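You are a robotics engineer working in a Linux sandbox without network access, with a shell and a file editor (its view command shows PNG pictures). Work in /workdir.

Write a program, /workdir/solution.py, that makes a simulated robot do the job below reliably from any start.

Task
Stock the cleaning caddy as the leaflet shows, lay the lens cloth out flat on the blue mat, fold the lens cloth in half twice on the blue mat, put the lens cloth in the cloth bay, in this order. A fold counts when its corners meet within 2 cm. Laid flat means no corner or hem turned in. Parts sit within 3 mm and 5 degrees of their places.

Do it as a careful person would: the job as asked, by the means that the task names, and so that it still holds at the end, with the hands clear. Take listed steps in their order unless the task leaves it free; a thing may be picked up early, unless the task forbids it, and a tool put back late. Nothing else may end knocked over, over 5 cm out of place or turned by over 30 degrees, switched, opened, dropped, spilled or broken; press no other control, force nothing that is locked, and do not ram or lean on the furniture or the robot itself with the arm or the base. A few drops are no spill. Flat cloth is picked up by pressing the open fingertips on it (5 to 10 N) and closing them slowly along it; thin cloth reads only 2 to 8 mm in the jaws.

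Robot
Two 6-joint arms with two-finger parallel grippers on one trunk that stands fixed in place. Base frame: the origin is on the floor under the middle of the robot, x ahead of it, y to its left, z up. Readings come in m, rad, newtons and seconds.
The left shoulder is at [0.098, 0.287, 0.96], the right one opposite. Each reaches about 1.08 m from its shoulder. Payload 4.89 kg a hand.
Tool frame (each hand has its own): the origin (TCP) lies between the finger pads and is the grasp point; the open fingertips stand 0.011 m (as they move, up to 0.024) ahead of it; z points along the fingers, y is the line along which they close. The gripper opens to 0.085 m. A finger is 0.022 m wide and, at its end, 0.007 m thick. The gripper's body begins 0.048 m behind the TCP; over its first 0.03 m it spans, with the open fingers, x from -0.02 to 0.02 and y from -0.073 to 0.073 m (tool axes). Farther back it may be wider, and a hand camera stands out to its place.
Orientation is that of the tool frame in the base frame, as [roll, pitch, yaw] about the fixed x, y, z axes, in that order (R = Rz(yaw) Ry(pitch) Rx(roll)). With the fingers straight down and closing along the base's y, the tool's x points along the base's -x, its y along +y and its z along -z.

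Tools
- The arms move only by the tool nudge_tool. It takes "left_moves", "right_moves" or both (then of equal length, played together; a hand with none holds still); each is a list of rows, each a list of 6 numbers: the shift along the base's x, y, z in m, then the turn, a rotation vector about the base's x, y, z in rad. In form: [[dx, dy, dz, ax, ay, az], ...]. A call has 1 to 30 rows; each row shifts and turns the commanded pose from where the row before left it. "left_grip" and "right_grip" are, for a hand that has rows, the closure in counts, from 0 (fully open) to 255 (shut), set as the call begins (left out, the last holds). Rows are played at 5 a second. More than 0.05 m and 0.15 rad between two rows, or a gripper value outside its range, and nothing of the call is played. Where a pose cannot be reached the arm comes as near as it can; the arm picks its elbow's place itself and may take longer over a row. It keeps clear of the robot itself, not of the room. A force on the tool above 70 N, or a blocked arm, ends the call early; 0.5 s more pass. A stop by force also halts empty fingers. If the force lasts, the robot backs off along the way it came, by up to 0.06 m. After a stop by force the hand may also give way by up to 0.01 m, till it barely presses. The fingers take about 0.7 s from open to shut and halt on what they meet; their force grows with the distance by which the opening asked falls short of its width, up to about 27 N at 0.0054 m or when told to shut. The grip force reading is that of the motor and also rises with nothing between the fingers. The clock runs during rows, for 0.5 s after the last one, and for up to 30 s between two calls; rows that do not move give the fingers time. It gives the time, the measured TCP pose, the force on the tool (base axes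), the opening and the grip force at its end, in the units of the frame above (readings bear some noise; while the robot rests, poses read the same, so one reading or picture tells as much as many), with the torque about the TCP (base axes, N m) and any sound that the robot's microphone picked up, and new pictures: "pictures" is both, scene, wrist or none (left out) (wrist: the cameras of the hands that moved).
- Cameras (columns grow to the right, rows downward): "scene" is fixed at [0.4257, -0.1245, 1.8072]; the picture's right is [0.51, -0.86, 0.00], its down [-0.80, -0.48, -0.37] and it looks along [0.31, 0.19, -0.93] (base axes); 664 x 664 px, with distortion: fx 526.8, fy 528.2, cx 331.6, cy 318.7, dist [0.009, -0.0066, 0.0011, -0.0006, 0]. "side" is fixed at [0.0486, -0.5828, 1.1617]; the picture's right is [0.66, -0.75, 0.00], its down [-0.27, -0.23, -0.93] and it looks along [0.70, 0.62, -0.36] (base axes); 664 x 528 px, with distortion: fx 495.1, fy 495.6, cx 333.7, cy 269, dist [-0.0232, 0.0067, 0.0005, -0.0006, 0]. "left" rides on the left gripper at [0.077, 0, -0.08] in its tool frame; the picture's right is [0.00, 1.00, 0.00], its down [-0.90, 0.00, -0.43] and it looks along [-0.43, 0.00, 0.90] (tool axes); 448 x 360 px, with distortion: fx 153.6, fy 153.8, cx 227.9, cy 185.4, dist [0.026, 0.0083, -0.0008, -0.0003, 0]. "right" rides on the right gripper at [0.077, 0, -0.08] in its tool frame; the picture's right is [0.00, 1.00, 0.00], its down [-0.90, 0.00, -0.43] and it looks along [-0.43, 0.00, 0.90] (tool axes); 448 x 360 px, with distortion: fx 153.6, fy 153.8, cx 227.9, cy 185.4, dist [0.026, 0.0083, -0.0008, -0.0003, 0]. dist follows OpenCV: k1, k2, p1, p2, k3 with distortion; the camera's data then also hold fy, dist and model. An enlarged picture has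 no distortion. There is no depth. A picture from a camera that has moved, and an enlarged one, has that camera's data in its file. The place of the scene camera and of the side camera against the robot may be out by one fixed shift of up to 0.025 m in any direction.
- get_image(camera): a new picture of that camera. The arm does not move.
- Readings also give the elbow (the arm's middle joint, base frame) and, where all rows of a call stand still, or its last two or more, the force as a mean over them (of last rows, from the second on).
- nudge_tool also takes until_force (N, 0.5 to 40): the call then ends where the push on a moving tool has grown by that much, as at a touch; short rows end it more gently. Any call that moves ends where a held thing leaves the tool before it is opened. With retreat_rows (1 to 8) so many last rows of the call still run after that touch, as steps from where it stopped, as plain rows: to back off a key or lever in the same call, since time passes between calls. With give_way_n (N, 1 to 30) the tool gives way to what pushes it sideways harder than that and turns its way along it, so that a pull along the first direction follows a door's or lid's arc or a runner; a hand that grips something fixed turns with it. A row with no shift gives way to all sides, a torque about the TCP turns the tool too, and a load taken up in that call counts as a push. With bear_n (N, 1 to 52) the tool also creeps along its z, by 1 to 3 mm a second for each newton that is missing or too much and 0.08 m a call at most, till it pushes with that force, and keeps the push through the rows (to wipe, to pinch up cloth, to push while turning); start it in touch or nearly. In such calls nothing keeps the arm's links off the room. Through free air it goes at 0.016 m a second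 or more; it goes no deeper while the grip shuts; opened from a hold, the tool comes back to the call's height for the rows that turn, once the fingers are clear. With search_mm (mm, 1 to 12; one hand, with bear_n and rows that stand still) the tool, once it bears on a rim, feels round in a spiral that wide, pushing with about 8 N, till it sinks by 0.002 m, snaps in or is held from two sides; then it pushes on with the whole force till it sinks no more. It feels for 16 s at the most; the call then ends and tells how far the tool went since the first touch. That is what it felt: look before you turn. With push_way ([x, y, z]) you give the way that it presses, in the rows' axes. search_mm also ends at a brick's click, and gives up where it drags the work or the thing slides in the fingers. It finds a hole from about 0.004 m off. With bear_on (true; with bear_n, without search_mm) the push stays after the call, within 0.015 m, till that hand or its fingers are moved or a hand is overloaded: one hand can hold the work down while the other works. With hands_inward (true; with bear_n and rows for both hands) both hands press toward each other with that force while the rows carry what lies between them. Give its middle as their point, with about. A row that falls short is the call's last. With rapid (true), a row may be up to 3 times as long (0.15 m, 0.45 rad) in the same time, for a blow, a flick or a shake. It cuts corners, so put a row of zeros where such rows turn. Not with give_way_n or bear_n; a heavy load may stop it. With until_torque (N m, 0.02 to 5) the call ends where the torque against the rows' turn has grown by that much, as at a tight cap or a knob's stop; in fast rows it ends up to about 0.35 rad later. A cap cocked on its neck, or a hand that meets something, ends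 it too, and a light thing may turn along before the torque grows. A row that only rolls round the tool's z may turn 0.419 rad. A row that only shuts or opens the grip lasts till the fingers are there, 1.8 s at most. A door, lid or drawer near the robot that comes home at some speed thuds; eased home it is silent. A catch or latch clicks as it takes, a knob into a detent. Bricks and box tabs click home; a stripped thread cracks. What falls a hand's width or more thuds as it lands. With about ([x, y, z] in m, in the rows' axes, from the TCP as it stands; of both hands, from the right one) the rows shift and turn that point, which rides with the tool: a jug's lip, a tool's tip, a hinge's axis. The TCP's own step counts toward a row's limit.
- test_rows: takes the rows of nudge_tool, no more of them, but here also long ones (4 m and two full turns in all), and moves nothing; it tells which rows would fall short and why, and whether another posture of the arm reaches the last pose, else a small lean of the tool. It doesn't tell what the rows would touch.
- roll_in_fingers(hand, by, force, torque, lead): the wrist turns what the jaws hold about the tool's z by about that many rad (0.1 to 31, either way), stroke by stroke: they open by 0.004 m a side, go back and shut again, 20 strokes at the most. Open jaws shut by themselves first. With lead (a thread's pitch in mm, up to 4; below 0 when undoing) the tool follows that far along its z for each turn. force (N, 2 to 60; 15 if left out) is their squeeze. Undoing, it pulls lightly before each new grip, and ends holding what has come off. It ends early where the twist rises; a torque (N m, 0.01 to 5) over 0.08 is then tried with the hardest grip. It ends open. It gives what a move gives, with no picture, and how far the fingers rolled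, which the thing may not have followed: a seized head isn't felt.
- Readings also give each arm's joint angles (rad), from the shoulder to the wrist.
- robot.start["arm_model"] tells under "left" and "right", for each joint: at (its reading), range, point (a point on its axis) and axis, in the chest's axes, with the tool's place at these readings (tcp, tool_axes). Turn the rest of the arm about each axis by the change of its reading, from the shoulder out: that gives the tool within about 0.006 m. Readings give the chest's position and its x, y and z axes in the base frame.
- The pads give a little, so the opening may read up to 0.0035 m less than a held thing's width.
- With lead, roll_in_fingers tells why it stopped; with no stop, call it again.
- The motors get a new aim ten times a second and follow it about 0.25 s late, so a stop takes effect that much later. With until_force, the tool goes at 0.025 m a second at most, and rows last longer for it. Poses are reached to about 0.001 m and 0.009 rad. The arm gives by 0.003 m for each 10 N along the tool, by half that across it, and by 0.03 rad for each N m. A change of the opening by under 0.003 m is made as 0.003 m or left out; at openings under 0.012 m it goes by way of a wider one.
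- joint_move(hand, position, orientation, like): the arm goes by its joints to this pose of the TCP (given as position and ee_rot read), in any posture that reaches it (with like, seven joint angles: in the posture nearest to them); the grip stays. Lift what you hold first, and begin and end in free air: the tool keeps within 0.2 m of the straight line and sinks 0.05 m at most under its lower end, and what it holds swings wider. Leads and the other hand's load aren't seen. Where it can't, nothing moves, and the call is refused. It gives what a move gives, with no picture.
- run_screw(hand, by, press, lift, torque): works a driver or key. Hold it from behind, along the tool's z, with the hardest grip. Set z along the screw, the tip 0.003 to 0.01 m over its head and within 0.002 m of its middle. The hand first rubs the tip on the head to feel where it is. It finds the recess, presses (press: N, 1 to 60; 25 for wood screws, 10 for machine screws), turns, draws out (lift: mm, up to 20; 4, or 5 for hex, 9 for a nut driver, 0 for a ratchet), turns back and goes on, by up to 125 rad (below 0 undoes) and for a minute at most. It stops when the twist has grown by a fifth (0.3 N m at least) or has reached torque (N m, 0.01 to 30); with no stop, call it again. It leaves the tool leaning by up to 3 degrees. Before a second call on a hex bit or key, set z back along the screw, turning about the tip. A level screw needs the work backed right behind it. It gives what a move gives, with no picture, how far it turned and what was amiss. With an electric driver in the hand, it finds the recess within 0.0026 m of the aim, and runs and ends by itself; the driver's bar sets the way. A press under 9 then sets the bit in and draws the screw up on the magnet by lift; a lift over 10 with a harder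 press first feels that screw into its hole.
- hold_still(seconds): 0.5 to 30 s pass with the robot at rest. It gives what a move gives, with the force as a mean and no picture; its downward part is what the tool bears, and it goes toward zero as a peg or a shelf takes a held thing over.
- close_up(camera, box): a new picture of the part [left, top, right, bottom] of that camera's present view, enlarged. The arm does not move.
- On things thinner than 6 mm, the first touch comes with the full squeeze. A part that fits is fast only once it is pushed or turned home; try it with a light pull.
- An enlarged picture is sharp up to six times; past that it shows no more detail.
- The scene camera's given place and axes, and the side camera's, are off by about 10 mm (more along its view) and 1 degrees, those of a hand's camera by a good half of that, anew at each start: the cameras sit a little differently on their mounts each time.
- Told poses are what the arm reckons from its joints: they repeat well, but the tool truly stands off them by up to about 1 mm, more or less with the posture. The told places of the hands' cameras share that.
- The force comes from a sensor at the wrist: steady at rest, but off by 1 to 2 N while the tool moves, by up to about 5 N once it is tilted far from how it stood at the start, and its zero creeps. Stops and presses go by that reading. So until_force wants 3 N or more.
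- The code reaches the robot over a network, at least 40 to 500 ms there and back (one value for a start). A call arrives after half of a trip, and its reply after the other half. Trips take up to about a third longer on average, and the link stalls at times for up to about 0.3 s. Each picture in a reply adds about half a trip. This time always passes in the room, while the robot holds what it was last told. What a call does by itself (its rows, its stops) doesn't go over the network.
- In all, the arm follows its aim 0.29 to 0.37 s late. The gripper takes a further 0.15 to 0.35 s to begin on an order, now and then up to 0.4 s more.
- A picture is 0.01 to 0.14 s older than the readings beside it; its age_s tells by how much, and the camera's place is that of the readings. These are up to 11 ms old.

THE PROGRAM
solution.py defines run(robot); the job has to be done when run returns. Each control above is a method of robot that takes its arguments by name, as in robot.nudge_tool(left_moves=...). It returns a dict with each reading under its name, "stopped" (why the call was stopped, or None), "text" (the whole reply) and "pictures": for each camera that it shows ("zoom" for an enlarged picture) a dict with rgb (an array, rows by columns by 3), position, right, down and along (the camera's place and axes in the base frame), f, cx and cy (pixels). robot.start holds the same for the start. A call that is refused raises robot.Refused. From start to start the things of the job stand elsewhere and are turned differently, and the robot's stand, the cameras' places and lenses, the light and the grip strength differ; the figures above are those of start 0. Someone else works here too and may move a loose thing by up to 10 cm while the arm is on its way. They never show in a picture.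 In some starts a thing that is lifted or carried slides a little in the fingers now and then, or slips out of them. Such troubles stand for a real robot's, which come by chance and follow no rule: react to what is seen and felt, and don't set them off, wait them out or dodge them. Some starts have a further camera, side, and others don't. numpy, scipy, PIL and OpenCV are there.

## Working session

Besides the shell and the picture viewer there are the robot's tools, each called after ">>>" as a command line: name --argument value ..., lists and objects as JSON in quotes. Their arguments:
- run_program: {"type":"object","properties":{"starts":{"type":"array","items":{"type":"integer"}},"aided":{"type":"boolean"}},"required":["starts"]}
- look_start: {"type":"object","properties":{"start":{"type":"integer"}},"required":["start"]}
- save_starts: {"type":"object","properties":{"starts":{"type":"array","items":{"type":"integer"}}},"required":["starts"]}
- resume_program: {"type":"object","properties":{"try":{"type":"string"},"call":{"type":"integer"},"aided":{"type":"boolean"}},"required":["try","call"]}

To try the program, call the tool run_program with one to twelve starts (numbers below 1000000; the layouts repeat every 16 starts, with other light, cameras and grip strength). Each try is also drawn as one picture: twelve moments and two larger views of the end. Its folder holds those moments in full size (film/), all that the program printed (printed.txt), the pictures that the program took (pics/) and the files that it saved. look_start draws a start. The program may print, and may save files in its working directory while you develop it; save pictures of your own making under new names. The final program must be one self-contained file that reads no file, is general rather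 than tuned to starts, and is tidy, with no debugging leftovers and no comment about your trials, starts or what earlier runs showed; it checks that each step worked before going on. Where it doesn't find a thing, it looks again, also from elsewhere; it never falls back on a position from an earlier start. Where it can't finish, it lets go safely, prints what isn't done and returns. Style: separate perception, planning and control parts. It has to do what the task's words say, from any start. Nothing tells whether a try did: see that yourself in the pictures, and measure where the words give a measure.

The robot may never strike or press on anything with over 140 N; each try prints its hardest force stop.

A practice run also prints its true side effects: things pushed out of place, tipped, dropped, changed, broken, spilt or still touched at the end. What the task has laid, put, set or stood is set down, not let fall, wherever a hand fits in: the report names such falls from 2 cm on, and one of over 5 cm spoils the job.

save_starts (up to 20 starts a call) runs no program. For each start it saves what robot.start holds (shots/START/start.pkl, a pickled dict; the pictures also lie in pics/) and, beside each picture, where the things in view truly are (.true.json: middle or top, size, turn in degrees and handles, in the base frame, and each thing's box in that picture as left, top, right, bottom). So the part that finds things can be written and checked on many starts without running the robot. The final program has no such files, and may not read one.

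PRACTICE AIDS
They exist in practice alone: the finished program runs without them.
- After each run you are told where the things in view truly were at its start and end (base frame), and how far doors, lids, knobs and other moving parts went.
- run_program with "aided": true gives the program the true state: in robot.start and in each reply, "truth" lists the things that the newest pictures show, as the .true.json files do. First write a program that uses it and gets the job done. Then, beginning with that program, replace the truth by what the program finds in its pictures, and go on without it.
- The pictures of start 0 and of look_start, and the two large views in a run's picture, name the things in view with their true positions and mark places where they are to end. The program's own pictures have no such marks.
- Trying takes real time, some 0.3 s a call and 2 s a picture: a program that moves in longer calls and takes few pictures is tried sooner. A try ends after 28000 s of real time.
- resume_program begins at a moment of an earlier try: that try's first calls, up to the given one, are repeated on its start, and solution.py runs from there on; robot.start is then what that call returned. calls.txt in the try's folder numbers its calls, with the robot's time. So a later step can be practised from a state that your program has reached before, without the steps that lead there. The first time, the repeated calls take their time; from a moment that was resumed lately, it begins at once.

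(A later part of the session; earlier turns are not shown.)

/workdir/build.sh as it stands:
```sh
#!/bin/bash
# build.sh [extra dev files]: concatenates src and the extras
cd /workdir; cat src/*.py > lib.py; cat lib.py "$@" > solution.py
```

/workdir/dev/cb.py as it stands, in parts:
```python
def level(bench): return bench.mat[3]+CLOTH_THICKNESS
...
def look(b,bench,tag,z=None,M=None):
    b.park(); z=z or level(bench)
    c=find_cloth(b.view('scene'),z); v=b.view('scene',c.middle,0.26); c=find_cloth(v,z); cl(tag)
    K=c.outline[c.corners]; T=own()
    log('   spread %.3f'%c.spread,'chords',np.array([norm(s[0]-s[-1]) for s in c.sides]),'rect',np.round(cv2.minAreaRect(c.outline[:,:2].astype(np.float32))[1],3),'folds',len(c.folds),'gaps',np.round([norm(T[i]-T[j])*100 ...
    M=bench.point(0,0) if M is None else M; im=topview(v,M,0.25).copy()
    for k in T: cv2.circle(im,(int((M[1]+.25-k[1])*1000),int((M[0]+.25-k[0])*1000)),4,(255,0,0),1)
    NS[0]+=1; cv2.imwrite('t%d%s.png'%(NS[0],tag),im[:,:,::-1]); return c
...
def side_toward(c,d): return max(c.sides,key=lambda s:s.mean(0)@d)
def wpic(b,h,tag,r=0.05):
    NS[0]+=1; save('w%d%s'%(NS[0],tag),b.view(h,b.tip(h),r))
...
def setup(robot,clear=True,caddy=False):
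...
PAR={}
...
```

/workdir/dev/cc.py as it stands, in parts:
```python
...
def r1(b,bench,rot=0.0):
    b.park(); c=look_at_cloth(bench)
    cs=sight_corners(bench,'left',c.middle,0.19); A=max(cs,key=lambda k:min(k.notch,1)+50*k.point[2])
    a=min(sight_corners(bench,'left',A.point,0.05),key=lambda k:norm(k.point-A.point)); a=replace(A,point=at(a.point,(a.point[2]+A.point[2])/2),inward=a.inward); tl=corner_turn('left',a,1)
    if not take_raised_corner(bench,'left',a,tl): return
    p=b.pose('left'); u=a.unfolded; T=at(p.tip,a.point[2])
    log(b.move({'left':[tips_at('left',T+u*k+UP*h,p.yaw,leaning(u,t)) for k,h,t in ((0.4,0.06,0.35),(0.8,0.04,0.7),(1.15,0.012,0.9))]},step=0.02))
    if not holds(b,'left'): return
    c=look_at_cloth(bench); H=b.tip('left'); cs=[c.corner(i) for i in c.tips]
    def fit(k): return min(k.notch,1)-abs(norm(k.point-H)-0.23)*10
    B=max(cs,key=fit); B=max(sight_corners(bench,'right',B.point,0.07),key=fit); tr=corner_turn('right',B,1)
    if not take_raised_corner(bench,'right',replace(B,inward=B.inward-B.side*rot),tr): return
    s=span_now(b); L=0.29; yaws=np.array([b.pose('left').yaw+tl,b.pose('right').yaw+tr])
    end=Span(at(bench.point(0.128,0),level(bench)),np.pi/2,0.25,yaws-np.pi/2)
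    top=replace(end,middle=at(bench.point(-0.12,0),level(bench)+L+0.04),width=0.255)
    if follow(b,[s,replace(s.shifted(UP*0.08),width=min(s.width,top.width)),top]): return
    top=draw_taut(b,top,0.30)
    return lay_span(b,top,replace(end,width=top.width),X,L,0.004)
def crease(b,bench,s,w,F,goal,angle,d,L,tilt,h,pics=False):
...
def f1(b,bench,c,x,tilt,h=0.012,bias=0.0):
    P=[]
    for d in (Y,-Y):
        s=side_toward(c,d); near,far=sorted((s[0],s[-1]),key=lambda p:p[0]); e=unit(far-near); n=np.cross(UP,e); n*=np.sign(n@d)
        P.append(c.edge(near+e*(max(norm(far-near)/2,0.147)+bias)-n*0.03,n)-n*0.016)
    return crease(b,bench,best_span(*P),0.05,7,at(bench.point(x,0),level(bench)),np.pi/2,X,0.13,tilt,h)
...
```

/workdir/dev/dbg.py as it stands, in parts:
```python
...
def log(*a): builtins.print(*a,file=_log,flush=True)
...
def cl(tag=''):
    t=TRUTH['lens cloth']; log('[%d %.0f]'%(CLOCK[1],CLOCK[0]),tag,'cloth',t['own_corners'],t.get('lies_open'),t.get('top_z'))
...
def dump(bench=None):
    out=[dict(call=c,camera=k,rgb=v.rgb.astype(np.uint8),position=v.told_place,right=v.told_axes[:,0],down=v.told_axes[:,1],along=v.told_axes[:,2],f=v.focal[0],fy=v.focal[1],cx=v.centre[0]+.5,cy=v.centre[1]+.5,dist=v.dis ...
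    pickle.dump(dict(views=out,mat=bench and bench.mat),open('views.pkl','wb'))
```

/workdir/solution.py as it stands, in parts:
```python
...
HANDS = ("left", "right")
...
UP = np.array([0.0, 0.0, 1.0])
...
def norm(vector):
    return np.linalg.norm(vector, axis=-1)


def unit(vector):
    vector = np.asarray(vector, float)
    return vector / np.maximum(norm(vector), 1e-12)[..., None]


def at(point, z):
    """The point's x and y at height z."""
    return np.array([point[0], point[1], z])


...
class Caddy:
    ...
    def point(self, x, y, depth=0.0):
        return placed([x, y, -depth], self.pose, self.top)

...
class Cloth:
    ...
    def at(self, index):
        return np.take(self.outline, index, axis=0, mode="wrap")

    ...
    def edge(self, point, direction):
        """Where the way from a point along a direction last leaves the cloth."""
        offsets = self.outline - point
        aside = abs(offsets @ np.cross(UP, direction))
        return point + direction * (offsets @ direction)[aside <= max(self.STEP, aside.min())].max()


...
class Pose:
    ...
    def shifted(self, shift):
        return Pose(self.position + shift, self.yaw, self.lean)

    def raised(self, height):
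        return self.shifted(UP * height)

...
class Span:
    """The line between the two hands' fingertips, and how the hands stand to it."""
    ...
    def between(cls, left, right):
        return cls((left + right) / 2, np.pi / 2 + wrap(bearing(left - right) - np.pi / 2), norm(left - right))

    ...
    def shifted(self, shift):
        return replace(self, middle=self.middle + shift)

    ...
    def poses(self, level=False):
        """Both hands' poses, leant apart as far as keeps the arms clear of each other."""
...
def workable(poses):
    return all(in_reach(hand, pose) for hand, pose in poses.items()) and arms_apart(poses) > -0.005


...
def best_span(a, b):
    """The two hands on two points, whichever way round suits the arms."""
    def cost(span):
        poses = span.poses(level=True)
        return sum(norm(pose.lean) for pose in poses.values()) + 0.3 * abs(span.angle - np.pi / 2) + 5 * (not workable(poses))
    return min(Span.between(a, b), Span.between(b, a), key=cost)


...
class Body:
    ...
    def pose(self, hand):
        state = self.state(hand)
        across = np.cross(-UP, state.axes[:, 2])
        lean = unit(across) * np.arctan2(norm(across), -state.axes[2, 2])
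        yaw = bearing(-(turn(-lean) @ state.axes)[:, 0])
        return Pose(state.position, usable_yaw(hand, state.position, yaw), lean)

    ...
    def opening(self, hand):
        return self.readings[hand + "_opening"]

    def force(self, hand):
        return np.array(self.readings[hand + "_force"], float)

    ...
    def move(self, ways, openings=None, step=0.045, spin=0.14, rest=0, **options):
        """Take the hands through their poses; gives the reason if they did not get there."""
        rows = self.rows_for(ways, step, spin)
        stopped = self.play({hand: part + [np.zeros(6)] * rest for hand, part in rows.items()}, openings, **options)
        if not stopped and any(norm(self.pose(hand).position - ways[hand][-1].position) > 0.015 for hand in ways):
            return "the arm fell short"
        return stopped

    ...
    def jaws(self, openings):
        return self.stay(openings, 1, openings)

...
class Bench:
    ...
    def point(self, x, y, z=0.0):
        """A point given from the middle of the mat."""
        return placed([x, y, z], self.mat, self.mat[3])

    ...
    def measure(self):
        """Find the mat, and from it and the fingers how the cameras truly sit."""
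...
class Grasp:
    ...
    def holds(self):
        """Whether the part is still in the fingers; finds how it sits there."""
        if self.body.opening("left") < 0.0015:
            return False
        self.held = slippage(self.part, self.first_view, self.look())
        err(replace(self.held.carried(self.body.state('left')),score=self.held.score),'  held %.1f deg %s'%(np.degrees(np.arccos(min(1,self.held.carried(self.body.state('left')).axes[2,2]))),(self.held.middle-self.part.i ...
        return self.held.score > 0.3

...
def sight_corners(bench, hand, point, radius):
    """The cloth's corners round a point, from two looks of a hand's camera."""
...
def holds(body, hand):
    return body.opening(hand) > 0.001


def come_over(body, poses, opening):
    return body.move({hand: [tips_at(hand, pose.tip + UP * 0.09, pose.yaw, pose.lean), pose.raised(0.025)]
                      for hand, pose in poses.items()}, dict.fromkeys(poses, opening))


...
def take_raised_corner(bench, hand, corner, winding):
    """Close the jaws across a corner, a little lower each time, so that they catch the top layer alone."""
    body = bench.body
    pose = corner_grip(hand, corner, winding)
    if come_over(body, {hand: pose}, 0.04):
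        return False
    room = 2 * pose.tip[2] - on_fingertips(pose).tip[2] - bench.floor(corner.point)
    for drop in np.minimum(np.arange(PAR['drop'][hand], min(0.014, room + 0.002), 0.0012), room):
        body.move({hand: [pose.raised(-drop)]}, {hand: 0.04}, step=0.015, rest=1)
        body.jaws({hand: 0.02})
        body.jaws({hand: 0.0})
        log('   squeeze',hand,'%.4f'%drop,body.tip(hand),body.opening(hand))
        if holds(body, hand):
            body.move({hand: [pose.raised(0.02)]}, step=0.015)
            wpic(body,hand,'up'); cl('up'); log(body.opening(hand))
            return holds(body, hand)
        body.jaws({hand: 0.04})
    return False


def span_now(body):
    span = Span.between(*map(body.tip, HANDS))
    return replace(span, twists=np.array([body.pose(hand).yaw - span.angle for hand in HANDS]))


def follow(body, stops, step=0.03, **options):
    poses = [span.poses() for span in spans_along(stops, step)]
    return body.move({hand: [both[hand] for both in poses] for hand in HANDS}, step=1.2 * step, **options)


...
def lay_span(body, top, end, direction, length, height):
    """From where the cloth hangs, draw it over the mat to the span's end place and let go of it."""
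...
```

```bash
cd /workdir && python3 - <<'E'
import re
s=open('src/u_cloth.py').read()
s=s.replace("""        if holds(body, hand):
            body.move({hand: [pose.raised(0.02)]}, step=0.015)
            wpic(body,hand,'up'); cl('up'); log(body.opening(hand))
            return holds(body, hand)
        body.jaws({hand: 0.04})""","""        if body.opening(hand) > PAR['least'][hand]:
            body.move({hand: [pose.raised(0.02)]}, step=0.015)
            if hand=='right': wpic(body,hand,'up')
            log(body.opening(hand))
            return holds(body, hand)
        body.jaws({hand: 0.04})""")
open('src/u_cloth.py','w').write(s)
s=open('dev/cc.py').read()
s=s.replace("B=max(cs,key=fit); B=max(sight_corners(bench,'right',B.point,0.07),key=fit); tr","B=max(cs,key=fit); B=max(sight_corners(bench,'right',B.point,0.07) or sight_corners(bench,'right',B.point,0.1),key=fit); tr")
s=s.replace("abs(norm(k.point-H)-0.23)*10","abs(norm(k.point-H)-0.22)*10")
s=s[:s.index('def f1(')]+'''def f1(b,bench,c,tilt=0,h=0.012,bias=0.0):
    P=[]
    for d in (Y,-Y):
        s=side_toward(c,d); near,far=sorted((s[0],s[-1]),key=lambda p:p[0]); e=unit(far-near); n=np.cross(UP,e); n*=np.sign(n@d)
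        P.append(c.edge(near+e*(max(norm(far-near)/2,0.147)+bias)-n*0.03,n)-n*0.016)
    return crease(b,bench,best_span(*P),0.05,7,at(bench.point(-0.025,-0.15),level(bench)),np.pi-0.06,-Y,0.13,tilt,h)
def f2_span(c,inset,splay,far_in=0.018):
    m=(side_toward(c,X).mean(0)+side_toward(c,-X).mean(0))/2
    e=side_toward(c,-Y); e=unit(e[len(e)//6]-e[-len(e)//6]); v=np.cross(e,UP); v*=-np.sign(v[1]); near,far=c.edge(m,-v),c.edge(m,v); log(near,far)
    return replace(Span.between(near+v*(inset+0.011*np.cos(splay)),far-v*far_in),splay=np.array([splay,0.0]))
def regrip(b,bench,c,th,ins,w,inl=0.014,inr=0.018):
    side=side_toward(c,-X); k=len(side)//6; u=unit(side[k]-side[-k]); u*=np.sign(u[1]); v=np.cross(u,UP); fl=bench.mat[3]
    m=c.edge(side.mean(0),-v); K=[c.edge(m+v*0.02,u)-u*inl,c.edge(m+v*0.02,-u)+u*inr]; K=[c.edge(k,-v) for k in K]
    M=[at(k+v*(ins+w/2*np.cos(th)),fl+(w/2+0.007)*np.sin(th)+0.0005) for k in K]; s=replace(Span.between(*M),tilt=-th); P=s.poses(); Q={h:p.shifted(-v*(ins+0.015)) for h,p in P.items()}
    log('regrip',K,workable(P),[p.lean for p in P.values()])
    come_over(b,Q,w); b.move({h:[Q[h],P[h]] for h in HANDS},step=0.01,rest=1); log([b.force(h) for h in HANDS]); wpic(b,'left','scoop')
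    b.jaws(dict.fromkeys(HANDS,w/2)); b.jaws(dict.fromkeys(HANDS,0)); log('carry',[b.opening(h) for h in HANDS]); wpic(b,'left','held')
    return replace(span_now(b),tilt=-th),v
'''
open('dev/cc.py','w').write(s)
E
cat > dev/e25.py <<'E'
def run(robot):
    b,bench,n=setup(robot); dB,dropB,inset,splay,w2,F2,t2,th,ins,w3=VAR[n]; log(VAR[n]); PAR.update(depth={'left':0.019,'right':dB},drop={'left':0.003,'right':dropB},least={'left':0.0016,'right':0.001})
    try:
        bench.measure()
        if not r1(b,bench): return
        c=look(b,bench,'r1'); f1(b,bench,c); c=look(b,bench,'f1',level(bench))
        s=f2_span(c,inset,splay)
        crease(b,bench,s,w2,F2,at(bench.point(-0.13,0.05),level(bench)),np.pi/2,-X,0.13,t2,0.014,True)
        c=look(b,bench,'f2',level(bench)+0.006); s,v=regrip(b,bench,c,th,ins,w3)
        top=replace(s,middle=at(s.middle+v*0.13,level(bench)+0.18),tilt=0); log(follow(b,[s,replace(s.shifted(v*0.03+UP*0.06),tilt=-th/2),top],0.025)); wpic(b,'left','hang',0.1)
        log(lay_span(b,top,replace(top,middle=at(bench.point(-0.13,-0.05),level(bench)),angle=np.pi/2,tilt=-0.3),-X,0.135,0.014)); look(b,bench,'re',level(bench)+0.006)
    finally: dump(bench)
VAR={14:(.012,.006,.004,.3,.05,7,0,.7,.010,.04),30:(.010,.007,.002,.3,.05,7,.4,.9,.010,.035),46:(.014,.006,.007,.3,.05,7,.4,.7,.016,.04),62:(.012,.008,.004,.5,.05,7,0,.9,.016,.035),
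     1:(.014,.005,.004,.15,.05,7,.4,.7,.006,.03),17:(.012,.006,.004,.3,.04,7,.7,.5,.010,.04),2:(.010,.006,.004,.3,.04,5,0,.9,.02,.03),18:(.014,.007,.002,.5,.04,10,.4,.7,.02,.04),
     12:(.012,.007,.000,.3,.05,7,.7,.9,.010,.03),28:(.016,.006,.004,.0,.05,7,.4,.5,.016,.05),11:(.014,.006,.006,.5,.06,7,.4,.7,.012,.05),5:(.012,.005,.003,.4,.035,7,0,.3,.006,.04)}
E
./build.sh dev/dbg.py dev/cb.py dev/cc.py dev/e25.py && python3 -c "import ast;ast.parse(open('solution.py').read())"
```

```text
(no output)
```

>>> run_program --starts '[14,30,46,62,1,17,2,18,12,28,11,5]' --aided true

```text
start 14: the program ran to its end; ended at 257 s after 140 calls; force stops 0; side effects: cc cleaner on the floor; cc rinse on the floor; cc blower on the floor; cc swabs on the floor; cc loupe on the floor; cc tissue on the floor; picture: runs/030_start14/film.png
truly, at the start (base frame, m): cleaning caddy middle [0.79, -0.414, 0.755], turned 96.0 degrees; lens cleaner bottle middle [0.714, 0.153, 0.786], turned -45.0 degrees; rinse bottle middle [0.643, 0.147, 0.786], turned -80.0 degrees; air blower middle [0.799, 0.206, 0.801], turned -88.0 degrees; swab tube middle [0.646, 0.393, 0.782], turned -19.0 degrees; lens brush middle [0.775, 0.454, 0.787], turned 88.0 degrees; loupe middle [0.757, 0.372, 0.767], turned 134.0 degrees; lens tissue pack middle [0.684, 0.22, 0.776], turned -158.0 degrees; lens cloth middle [0.906, 0.259, 0.747], its own corners [[0.894, 0.351, 0.756], [0.889, 0.133, 0.741], [0.914, 0.297, 0.744], [0.916, 0.204, 0.757]], 35% lying open; blue mat top [0.818, -0.075, 0.742], turned -90.0 degrees; cloth bay top [0.855, -0.406, 0.744], turned 96.0 degrees
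truly, at the end (base frame, m): cleaning caddy middle [0.79, -0.414, 0.755], turned 96.0 degrees; lens cleaner bottle middle [1.089, -0.045, 0.018], turned 176.0 degrees; rinse bottle middle [0.626, 0.396, 0.018], turned 40.0 degrees; air blower middle [0.447, 0.703, 0.024], turned 4.0 degrees; swab tube middle [0.136, 0.864, 0.015], turned -179.0 degrees; lens brush middle [0.775, 0.454, 0.787], turned 88.0 degrees; loupe middle [0.619, 0.825, 0.021], turned -18.0 degrees; lens tissue pack middle [0.901, 0.417, 0.028], turned -161.0 degrees; lens cloth middle [0.749, -0.126, 0.749], its own corners [[0.81, -0.036, 0.746], [0.823, -0.059, 0.746], [0.82, -0.064, 0.744], [0.819, -0.055, 0.744]], 28% lying open; blue mat top [0.818, -0.075, 0.742], turned -90.0 degrees; cloth bay top [0.855, -0.406, 0.744], turned 96.0 degrees

start 30: the program ran to its end; ended at 272 s after 136 calls; force stops 0; side effects: cc cleaner on the floor; cc rinse on the floor; cc blower on the floor; cc swabs on the floor; cc loupe on the floor; cc tissue on the floor; picture: runs/030_start30/film.png
truly, at the start (base frame, m): cleaning caddy middle [0.79, -0.413, 0.755], turned 96.0 degrees; lens cleaner bottle middle [0.713, 0.153, 0.786], turned -45.0 degrees; rinse bottle middle [0.643, 0.147, 0.786], turned -80.0 degrees; air blower middle [0.799, 0.206, 0.801], turned -88.0 degrees; swab tube middle [0.646, 0.393, 0.782], turned -19.0 degrees; lens brush middle [0.775, 0.454, 0.787], turned 88.0 degrees; loupe middle [0.757, 0.372, 0.767], turned 134.0 degrees; lens tissue pack middle [0.684, 0.22, 0.776], turned -158.0 degrees; lens cloth middle [0.906, 0.26, 0.747], its own corners [[0.894, 0.352, 0.756], [0.889, 0.134, 0.741], [0.914, 0.298, 0.744], [0.916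, 0.205, 0.757]], 35% lying open; blue mat top [0.818, -0.075, 0.742], turned -90.0 degrees; cloth bay top [0.855, -0.406, 0.744], turned 96.0 degrees
truly, at the end (base frame, m): cleaning caddy middle [0.79, -0.413, 0.755], turned 96.0 degrees; lens cleaner bottle middle [1.271, 0.173, 0.018], turned 3.0 degrees; rinse bottle middle [0.503, 0.079, 0.018], turned 11.0 degrees; air blower middle [0.174, 0.364, 0.024], turned -119.0 degrees; swab tube middle [0.625, 1.083, 0.015], turned -12.0 degrees; lens brush middle [0.775, 0.454, 0.787], turned 88.0 degrees; loupe middle [0.488, 0.465, 0.027], turned 126.0 degrees; lens tissue pack middle [0.815, 0.357, 0.011], turned -109.0 degrees; lens cloth middle [0.739, -0.133, 0.751], its own corners [[0.804, -0.049, 0.744], [0.816, -0.07, 0.749], [0.819, -0.07, 0.743], [0.814, -0.084, 0.743]], 27% lying open; blue mat top [0.818, -0.075, 0.742], turned -90.0 degrees; cloth bay top [0.855, -0.406, 0.744], turned 96.0 degrees

start 46: the program ran to its end; ended at 279 s after 124 calls; force stops 0; side effects: cc cleaner on the floor; cc rinse on the floor; cc blower on the floor; cc swabs on the floor; cc tissue on the floor; cc blower was dropped, not set down; picture: runs/030_start46/film.png
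truly, at the start (base frame, m): cleaning caddy middle [0.79, -0.414, 0.755], turned 96.0 degrees; lens cleaner bottle middle [0.714, 0.153, 0.786], turned -45.0 degrees; rinse bottle middle [0.643, 0.147, 0.786], turned -80.0 degrees; air blower middle [0.799, 0.206, 0.801], turned -88.0 degrees; swab tube middle [0.646, 0.393, 0.782], turned -19.0 degrees; lens brush middle [0.775, 0.454, 0.787], turned 88.0 degrees; loupe middle [0.757, 0.372, 0.767], turned 134.0 degrees; lens tissue pack middle [0.684, 0.22, 0.776], turned -158.0 degrees; lens cloth middle [0.906, 0.259, 0.747], its own corners [[0.894, 0.351, 0.756], [0.889, 0.133, 0.741], [0.914, 0.297, 0.744], [0.916, 0.204, 0.757]], 35% lying open; blue mat top [0.818, -0.075, 0.742], turned -90.0 degrees; cloth bay top [0.855, -0.406, 0.744], turned 96.0 degrees
truly, at the end (base frame, m): cleaning caddy middle [0.79, -0.414, 0.755], turned 96.0 degrees; lens cleaner bottle middle [0.484, 0.107, 0.018], turned 0.0 degrees; rinse bottle middle [0.348, 0.402, 0.018], turned -147.0 degrees; air blower middle [0.312, 1.093, 0.024], turned 155.0 degrees; swab tube middle [0.449, 0.486, 0.015], turned 34.0 degrees; lens brush middle [0.775, 0.454, 0.787], turned 88.0 degrees; loupe middle [0.726, 0.369, 0.767], turned 120.0 degrees; lens tissue pack middle [0.23, 0.167, 0.036], turned -156.0 degrees; lens cloth middle [0.729, -0.136, 0.75], its own corners [[0.8, -0.053, 0.747], [0.796, -0.098, 0.748], [0.811, -0.081, 0.743], [0.803, -0.077, 0.744]], 26% lying open; blue mat top [0.818, -0.075, 0.742], turned -90.0 degrees; cloth bay top [0.855, -0.406, 0.744], turned 96.0 degrees

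start 62: the program ran to its end; ended at 248 s after 128 calls; force stops 0; side effects: cc cleaner on the floor; cc rinse on the floor; cc blower on the floor; cc swabs on the floor; cc loupe on the floor; cc tissue on the floor; picture: runs/030_start62/film.png
truly, at the start (base frame, m): cleaning caddy middle [0.79, -0.413, 0.755], turned 96.0 degrees; lens cleaner bottle middle [0.713, 0.153, 0.786], turned -45.0 degrees; rinse bottle middle [0.643, 0.147, 0.786], turned -80.0 degrees; air blower middle [0.799, 0.206, 0.801], turned -88.0 degrees; swab tube middle [0.646, 0.393, 0.782], turned -19.0 degrees; lens brush middle [0.775, 0.454, 0.787], turned 88.0 degrees; loupe middle [0.757, 0.372, 0.767], turned 134.0 degrees; lens tissue pack middle [0.684, 0.22, 0.776], turned -158.0 degrees; lens cloth middle [0.906, 0.26, 0.747], its own corners [[0.894, 0.352, 0.756], [0.889, 0.134, 0.741], [0.914, 0.298, 0.744], [0.916, 0.205, 0.757]], 35% lying open; blue mat top [0.818, -0.075, 0.742], turned -90.0 degrees; cloth bay top [0.855, -0.406, 0.744], turned 96.0 degrees
truly, at the end (base frame, m): cleaning caddy middle [0.79, -0.413, 0.755], turned 96.0 degrees; lens cleaner bottle middle [0.562, 0.265, 0.018], turned 127.0 degrees; rinse bottle middle [0.478, 0.171, 0.046], turned 47.0 degrees; air blower middle [0.729, -0.601, 0.024], turned -110.0 degrees; swab tube middle [0.566, 0.436, 0.015], turned -90.0 degrees; lens brush middle [0.775, 0.454, 0.787], turned 88.0 degrees; loupe middle [0.084, 0.255, 0.021], turned 165.0 degrees; lens tissue pack middle [0.456, 0.318, 0.011], turned -161.0 degrees; lens cloth middle [0.74, -0.13, 0.753], its own corners [[0.814, -0.046, 0.744], [0.816, -0.068, 0.753], [0.824, -0.092, 0.744], [0.817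, -0.086, 0.743]], 27% lying open; blue mat top [0.818, -0.075, 0.742], turned -90.0 degrees; cloth bay top [0.855, -0.406, 0.744], turned 96.0 degrees

start 1: the program ran to its end; ended at 238 s after 124 calls; force stops 0; side effects: cc cleaner on the floor; cc rinse on the floor; cc swabs on the floor; cc brush on the floor; cc loupe on the floor; cc tissue on the floor; picture: runs/030_start1/film.png
truly, at the start (base frame, m): cleaning caddy middle [0.748, -0.5, 0.755], turned 2.0 degrees; lens cleaner bottle middle [0.803, 0.126, 0.786], turned 124.0 degrees; rinse bottle middle [0.762, 0.287, 0.786], turned 41.0 degrees; air blower middle [0.738, 0.406, 0.801], turned -100.0 degrees; swab tube middle [0.842, 0.359, 0.782], turned -139.0 degrees; lens brush middle [0.694, 0.305, 0.787], turned 165.0 degrees; loupe middle [0.661, 0.241, 0.767], turned -180.0 degrees; lens tissue pack middle [0.66, 0.157, 0.776], turned -102.0 degrees; lens cloth middle [0.906, 0.209, 0.747], its own corners [[0.894, 0.301, 0.756], [0.889, 0.083, 0.741], [0.914, 0.247, 0.744], [0.916, 0.154, 0.757]], 35% lying open; blue mat top [0.818, -0.125, 0.742], turned -90.0 degrees; cloth bay top [0.75, -0.566, 0.744], turned 2.0 degrees
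truly, at the end (base frame, m): cleaning caddy middle [0.748, -0.5, 0.755], turned 2.0 degrees; lens cleaner bottle middle [0.482, 0.176, 0.046], turned 137.0 degrees; rinse bottle middle [0.401, 0.59, 0.018], turned 18.0 degrees; air blower middle [0.738, 0.406, 0.801], turned -100.0 degrees; swab tube middle [0.507, 0.711, 0.015], turned 176.0 degrees; lens brush middle [0.457, 0.598, 0.012], turned -174.0 degrees; loupe middle [0.485, 0.315, 0.027], turned -179.0 degrees; lens tissue pack middle [0.442, 0.1, 0.036], turned 71.0 degrees; lens cloth middle [0.742, -0.186, 0.751], its own corners [[0.803, -0.12, 0.743], [0.801, -0.115, 0.75], [0.818, -0.116, 0.743], [0.811, -0.106, 0.743]], 28% lying open; blue mat top [0.818, -0.125, 0.742], turned -90.0 degrees; cloth bay top [0.75, -0.566, 0.744], turned 2.0 degrees

start 17: the program ran to its end; ended at 243 s after 128 calls; force stops 0; side effects: cc cleaner on the floor; cc rinse on the floor; cc swabs on the floor; cc brush on the floor; cc loupe on the floor; cc tissue on the floor; picture: runs/030_start17/film.png
truly, at the start (base frame, m): cleaning caddy middle [0.748, -0.5, 0.755], turned 2.0 degrees; lens cleaner bottle middle [0.803, 0.126, 0.786], turned 124.0 degrees; rinse bottle middle [0.762, 0.287, 0.786], turned 41.0 degrees; air blower middle [0.738, 0.406, 0.801], turned -100.0 degrees; swab tube middle [0.842, 0.359, 0.782], turned -139.0 degrees; lens brush middle [0.694, 0.305, 0.787], turned 165.0 degrees; loupe middle [0.661, 0.241, 0.767], turned -180.0 degrees; lens tissue pack middle [0.66, 0.157, 0.776], turned -102.0 degrees; lens cloth middle [0.906, 0.209, 0.747], its own corners [[0.894, 0.301, 0.756], [0.889, 0.083, 0.741], [0.914, 0.247, 0.744], [0.916, 0.154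, 0.757]], 35% lying open; blue mat top [0.818, -0.125, 0.742], turned -90.0 degrees; cloth bay top [0.75, -0.566, 0.744], turned 2.0 degrees
truly, at the end (base frame, m): cleaning caddy middle [0.748, -0.5, 0.755], turned 2.0 degrees; lens cleaner bottle middle [0.375, -0.115, 0.018], turned 160.0 degrees; rinse bottle middle [0.406, 0.27, 0.018], turned -45.0 degrees; air blower middle [0.738, 0.406, 0.801], turned -100.0 degrees; swab tube middle [0.526, 0.395, 0.015], turned -110.0 degrees; lens brush middle [0.539, 0.459, 0.012], turned 12.0 degrees; loupe middle [0.49, 0.204, 0.027], turned -164.0 degrees; lens tissue pack middle [0.633, -0.211, 0.027], turned -90.0 degrees; lens cloth middle [0.737, -0.182, 0.75], its own corners [[0.81, -0.095, 0.747], [0.811, -0.133, 0.745], [0.814, -0.137, 0.744], [0.811, -0.105, 0.748]], 28% lying open; blue mat top [0.818, -0.125, 0.742], turned -90.0 degrees; cloth bay top [0.75, -0.566, 0.744], turned 2.0 degrees

start 2: the program ran to its end; ended at 253 s after 128 calls; force stops 0; side effects: cc cleaner on the floor; cc rinse on the floor; cc swabs on the floor; cc loupe on the floor; cc tissue on the floor; picture: runs/030_start2/film.png
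truly, at the start (base frame, m): cleaning caddy middle [0.825, -0.462, 0.755], turned 7.0 degrees; lens cleaner bottle middle [0.737, 0.232, 0.786], turned -125.0 degrees; rinse bottle middle [0.705, 0.131, 0.787], turned -165.0 degrees; air blower middle [0.877, 0.423, 0.801], turned 94.0 degrees; swab tube middle [0.677, 0.19, 0.782], turned 110.0 degrees; lens brush middle [0.914, 0.489, 0.787], turned 180.0 degrees; loupe middle [0.718, 0.394, 0.767], turned -62.0 degrees; lens tissue pack middle [0.818, 0.272, 0.776], turned 48.0 degrees; lens cloth middle [0.956, 0.259, 0.747], its own corners [[0.944, 0.351, 0.756], [0.939, 0.133, 0.741], [0.964, 0.297, 0.744], [0.966, 0.204, 0.757]], 35% lying open; blue mat top [0.868, -0.075, 0.742], turned -90.0 degrees; cloth bay top [0.834, -0.528, 0.744], turned 7.0 degrees
truly, at the end (base frame, m): cleaning caddy middle [0.825, -0.462, 0.755], turned 7.0 degrees; lens cleaner bottle middle [0.434, 0.242, 0.018], turned -28.0 degrees; rinse bottle middle [0.484, 0.199, 0.046], turned 155.0 degrees; air blower middle [0.877, 0.423, 0.801], turned 94.0 degrees; swab tube middle [0.476, -0.28, 0.015], turned 178.0 degrees; lens brush middle [0.914, 0.489, 0.787], turned 180.0 degrees; loupe middle [0.196, 0.403, 0.021], turned -94.0 degrees; lens tissue pack middle [0.481, 0.321, 0.036], turned 58.0 degrees; lens cloth middle [0.793, -0.127, 0.749], its own corners [[0.86, -0.041, 0.743], [0.868, -0.062, 0.748], [0.87, -0.071, 0.744], [0.869, -0.064, 0.743]], 27% lying open; blue mat top [0.868, -0.075, 0.742], turned -90.0 degrees; cloth bay top [0.834, -0.528, 0.744], turned 7.0 degrees

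start 18: the program ran to its end; ended at 233 s after 128 calls; force stops 0; side effects: cc cleaner on the floor; cc rinse on the floor; cc swabs on the floor; cc loupe on the floor; cc tissue on the floor; picture: runs/030_start18/film.png
truly, at the start (base frame, m): cleaning caddy middle [0.825, -0.462, 0.755], turned 7.0 degrees; lens cleaner bottle middle [0.737, 0.232, 0.786], turned -125.0 degrees; rinse bottle middle [0.705, 0.131, 0.787], turned -165.0 degrees; air blower middle [0.877, 0.423, 0.801], turned 94.0 degrees; swab tube middle [0.677, 0.19, 0.782], turned 110.0 degrees; lens brush middle [0.914, 0.489, 0.787], turned 180.0 degrees; loupe middle [0.718, 0.394, 0.767], turned -62.0 degrees; lens tissue pack middle [0.818, 0.272, 0.776], turned 48.0 degrees; lens cloth middle [0.956, 0.259, 0.747], its own corners [[0.944, 0.351, 0.756], [0.939, 0.133, 0.741], [0.964, 0.297, 0.744], [0.966, 0.204, 0.757]], 35% lying open; blue mat top [0.868, -0.075, 0.742], turned -90.0 degrees; cloth bay top [0.834, -0.528, 0.744], turned 7.0 degrees
truly, at the end (base frame, m): cleaning caddy middle [0.825, -0.462, 0.755], turned 7.0 degrees; lens cleaner bottle middle [0.482, 0.275, 0.046], turned -104.0 degrees; rinse bottle middle [0.371, 0.114, 0.018], turned -177.0 degrees; air blower middle [0.877, 0.423, 0.801], turned 94.0 degrees; swab tube middle [0.645, 0.219, 0.015], turned -37.0 degrees; lens brush middle [0.914, 0.489, 0.787], turned 180.0 degrees; loupe middle [1.31, -0.576, 0.021], turned 158.0 degrees; lens tissue pack middle [0.419, 0.394, 0.011], turned 157.0 degrees; lens cloth middle [0.781, -0.13, 0.749], its own corners [[0.851, -0.05, 0.748], [0.857, -0.063, 0.743], [0.862, -0.071, 0.743], [0.855, -0.078, 0.743]], 28%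 lying open; blue mat top [0.868, -0.075, 0.742], turned -90.0 degrees; cloth bay top [0.834, -0.528, 0.744], turned 7.0 degrees

start 12: the program crashed; ended at 230 s after 109 calls; force stops 0; side effects: cc cleaner on the floor; cc rinse on the floor; cc blower on the floor; cc swabs on the floor; cc brush on the floor; cc tissue on the floor; picture: runs/030_start12/film.png
truly, at the start (base frame, m): cleaning caddy middle [0.827, -0.33, 0.756], turned 19.0 degrees; lens cleaner bottle middle [0.735, 0.273, 0.786], turned 102.0 degrees; rinse bottle middle [0.644, 0.27, 0.786], turned -166.0 degrees; air blower middle [0.669, 0.445, 0.801], turned 72.0 degrees; swab tube middle [0.622, 0.335, 0.782], turned 141.0 degrees; lens brush middle [0.695, 0.374, 0.787], turned -179.0 degrees; loupe middle [0.676, 0.564, 0.767], turned 49.0 degrees; lens tissue pack middle [0.753, 0.347, 0.776], turned 173.0 degrees; lens cloth middle [0.907, 0.359, 0.747], its own corners [[0.894, 0.451, 0.756], [0.889, 0.233, 0.741], [0.914, 0.397, 0.744], [0.916, 0.304, 0.757]], 35% lying open; blue mat top [0.818, 0.025, 0.742], turned -90.0 degrees; cloth bay top [0.849, -0.392, 0.745], turned 19.0 degrees
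truly, at the end (base frame, m): cleaning caddy middle [0.827, -0.33, 0.756], turned 19.0 degrees; lens cleaner bottle middle [0.284, 0.405, 0.018], turned 176.0 degrees; rinse bottle middle [0.48, 0.319, 0.046], turned 167.0 degrees; air blower middle [0.729, 0.18, 0.024], turned 140.0 degrees; swab tube middle [0.402, 0.631, 0.015], turned -164.0 degrees; lens brush middle [0.553, 0.464, 0.012], turned 119.0 degrees; loupe middle [0.676, 0.564, 0.767], turned 49.0 degrees; lens tissue pack middle [0.48, 0.397, 0.036], turned 163.0 degrees; lens cloth middle [0.417, -0.499, 0.939], its own corners [[0.443, -0.506, 0.856], [0.447, -0.552, 0.869], [0.342, -0.48, 0.839], [0.386, -0.471, 0.837]], 16% lying open; blue mat top [0.818, 0.025, 0.742], turned -90.0 degrees; cloth bay top [0.849, -0.392, 0.745], turned 19.0 degrees
Traceback (most recent call last):
  File "solution.py", line 2048, in run
    c=look(b,bench,'f2',level(bench)+0.006); s,v=regrip(b,bench,c,th,ins,w3)
  File "solution.py", line 1958, in look
    c=find_cloth(b.view('scene'),z); v=b.view('scene',c.middle,0.26); c=find_cloth(v,z); cl(tag)
                                                      ^^^^^^^^
AttributeError: 'NoneType' object has no attribute 'middle'

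start 28: the program ran to its end; ended at 246 s after 121 calls; force stops 0; side effects: cc cleaner on the floor; cc rinse on the floor; cc blower on the floor; cc swabs on the floor; cc brush on the floor; cc tissue on the floor; picture: runs/030_start28/film.png
truly, at the start (base frame, m): cleaning caddy middle [0.827, -0.33, 0.756], turned 19.0 degrees; lens cleaner bottle middle [0.735, 0.273, 0.786], turned 102.0 degrees; rinse bottle middle [0.644, 0.27, 0.786], turned -166.0 degrees; air blower middle [0.669, 0.445, 0.801], turned 72.0 degrees; swab tube middle [0.622, 0.335, 0.782], turned 141.0 degrees; lens brush middle [0.695, 0.374, 0.787], turned -179.0 degrees; loupe middle [0.676, 0.564, 0.767], turned 49.0 degrees; lens tissue pack middle [0.753, 0.347, 0.776], turned 173.0 degrees; lens cloth middle [0.907, 0.359, 0.747], its own corners [[0.894, 0.451, 0.756], [0.889, 0.233, 0.741], [0.914, 0.397, 0.744], [0.916, 0.304, 0.757]], 35% lying open; blue mat top [0.818, 0.025, 0.742], turned -90.0 degrees; cloth bay top [0.849, -0.392, 0.745], turned 19.0 degrees
truly, at the end (base frame, m): cleaning caddy middle [0.827, -0.33, 0.756], turned 19.0 degrees; lens cleaner bottle middle [0.564, 0.4, 0.018], turned 132.0 degrees; rinse bottle middle [0.291, 0.073, 0.018], turned -26.0 degrees; air blower middle [0.644, 0.435, 0.024], turned 18.0 degrees; swab tube middle [0.427, 0.353, 0.015], turned 122.0 degrees; lens brush middle [-0.259, 0.437, 0.012], turned -145.0 degrees; loupe middle [0.676, 0.564, 0.767], turned 49.0 degrees; lens tissue pack middle [0.48, 0.397, 0.036], turned 163.0 degrees; lens cloth middle [0.427, -0.504, 0.949], its own corners [[0.449, -0.465, 0.862], [0.468, -0.567, 0.882], [0.386, -0.515, 0.846], [0.43,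 -0.481, 0.853]], 15% lying open; blue mat top [0.818, 0.025, 0.742], turned -90.0 degrees; cloth bay top [0.849, -0.392, 0.745], turned 19.0 degrees

start 11: the program ran to its end; ended at 282 s after 124 calls; force stops 0; side effects: cc cleaner on the floor; cc rinse on the floor; cc swabs on the floor; cc brush on the floor; cc tissue on the floor; picture: runs/030_start11/film.png
truly, at the start (base frame, m): cleaning caddy middle [0.821, -0.416, 0.756], turned -20.0 degrees; lens cleaner bottle middle [0.805, 0.165, 0.786], turned 84.0 degrees; rinse bottle middle [0.823, 0.291, 0.786], turned -26.0 degrees; air blower middle [0.854, 0.445, 0.801], turned -102.0 degrees; swab tube middle [0.762, 0.232, 0.782], turned 131.0 degrees; lens brush middle [0.698, 0.152, 0.787], turned -72.0 degrees; loupe middle [0.755, 0.44, 0.767], turned -32.0 degrees; lens tissue pack middle [0.749, 0.308, 0.776], turned -3.0 degrees; lens cloth middle [0.956, 0.259, 0.747], its own corners [[0.944, 0.351, 0.756], [0.939, 0.133, 0.741], [0.964, 0.297, 0.744], [0.966, 0.204, 0.757]], 35% lying open; blue mat top [0.868, -0.075, 0.742], turned -90.0 degrees; cloth bay top [0.798, -0.478, 0.745], turned -20.0 degrees
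truly, at the end (base frame, m): cleaning caddy middle [0.821, -0.416, 0.756], turned -20.0 degrees; lens cleaner bottle middle [0.547, -0.125, 0.018], turned 9.0 degrees; rinse bottle middle [0.469, 0.26, 0.018], turned -11.0 degrees; air blower middle [0.854, 0.445, 0.801], turned -102.0 degrees; swab tube middle [0.47, -0.124, 0.015], turned 178.0 degrees; lens brush middle [0.517, 0.14, 0.012], turned -142.0 degrees; loupe middle [0.755, 0.44, 0.767], turned -32.0 degrees; lens tissue pack middle [0.479, 0.358, 0.036], turned -12.0 degrees; lens cloth middle [0.78, -0.13, 0.754], its own corners [[0.84, -0.049, 0.746], [0.862, -0.074, 0.749], [0.858, -0.073, 0.744], [0.86, -0.08, 0.743]], 25% lying open; blue mat top [0.868, -0.075, 0.742], turned -90.0 degrees; cloth bay top [0.798, -0.478, 0.745], turned -20.0 degrees

start 5: the program ran to its end; ended at 210 s after 98 calls; force stops 1, the hardest at 70 N; side effects: cc cleaner on the floor; cc rinse on the floor; cc blower on the floor; cc brush on the floor; cc tissue on the floor; cc caddy is still touched; picture: runs/030_start5/film.png
truly, at the start (base frame, m): cleaning caddy middle [0.792, -0.235, 0.757], turned 150.0 degrees; lens cleaner bottle middle [0.787, 0.214, 0.786], turned 135.0 degrees; rinse bottle middle [0.674, 0.153, 0.786], turned -128.0 degrees; air blower middle [0.704, 0.36, 0.801], turned 109.0 degrees; swab tube middle [0.721, 0.241, 0.782], turned -17.0 degrees; lens brush middle [0.623, 0.247, 0.787], turned -171.0 degrees; loupe middle [0.835, 0.475, 0.767], turned 164.0 degrees; lens tissue pack middle [0.782, 0.373, 0.776], turned 177.0 degrees; lens cloth middle [0.906, 0.259, 0.747], its own corners [[0.894, 0.351, 0.756], [0.889, 0.133, 0.741], [0.914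, 0.297, 0.744], [0.916, 0.204, 0.757]], 35% lying open; blue mat top [0.818, -0.075, 0.742], turned -90.0 degrees; cloth bay top [0.825, -0.177, 0.747], turned 150.0 degrees
truly, at the end (base frame, m): cleaning caddy middle [0.79, -0.232, 0.757], turned 151.0 degrees; lens cleaner bottle middle [0.63, 0.504, 0.018], turned 2.0 degrees; rinse bottle middle [0.122, 0.375, 0.018], turned -172.0 degrees; air blower middle [0.949, 0.444, 0.024], turned 60.0 degrees; swab tube middle [0.238, 0.004, 0.061], turned -42.0 degrees; lens brush middle [0.546, 0.331, 0.012], turned 116.0 degrees; loupe middle [0.835, 0.475, 0.767], turned 164.0 degrees; lens tissue pack middle [0.466, 0.492, 0.011], turned -169.0 degrees; lens cloth middle [0.79, -0.063, 0.756], its own corners [[0.939, 0.077, 0.772], [0.911, -0.204, 0.769], [0.66, -0.211, 0.745], [0.659, 0.088, 0.743]], 90% lying open; blue mat top [0.818, -0.075, 0.742], turned -90.0 degrees; cloth bay top [0.822, -0.175, 0.747], turned 151.0 degrees; leaflet middle [1.141, -0.012, 0.873], turned -85.0 degrees
```

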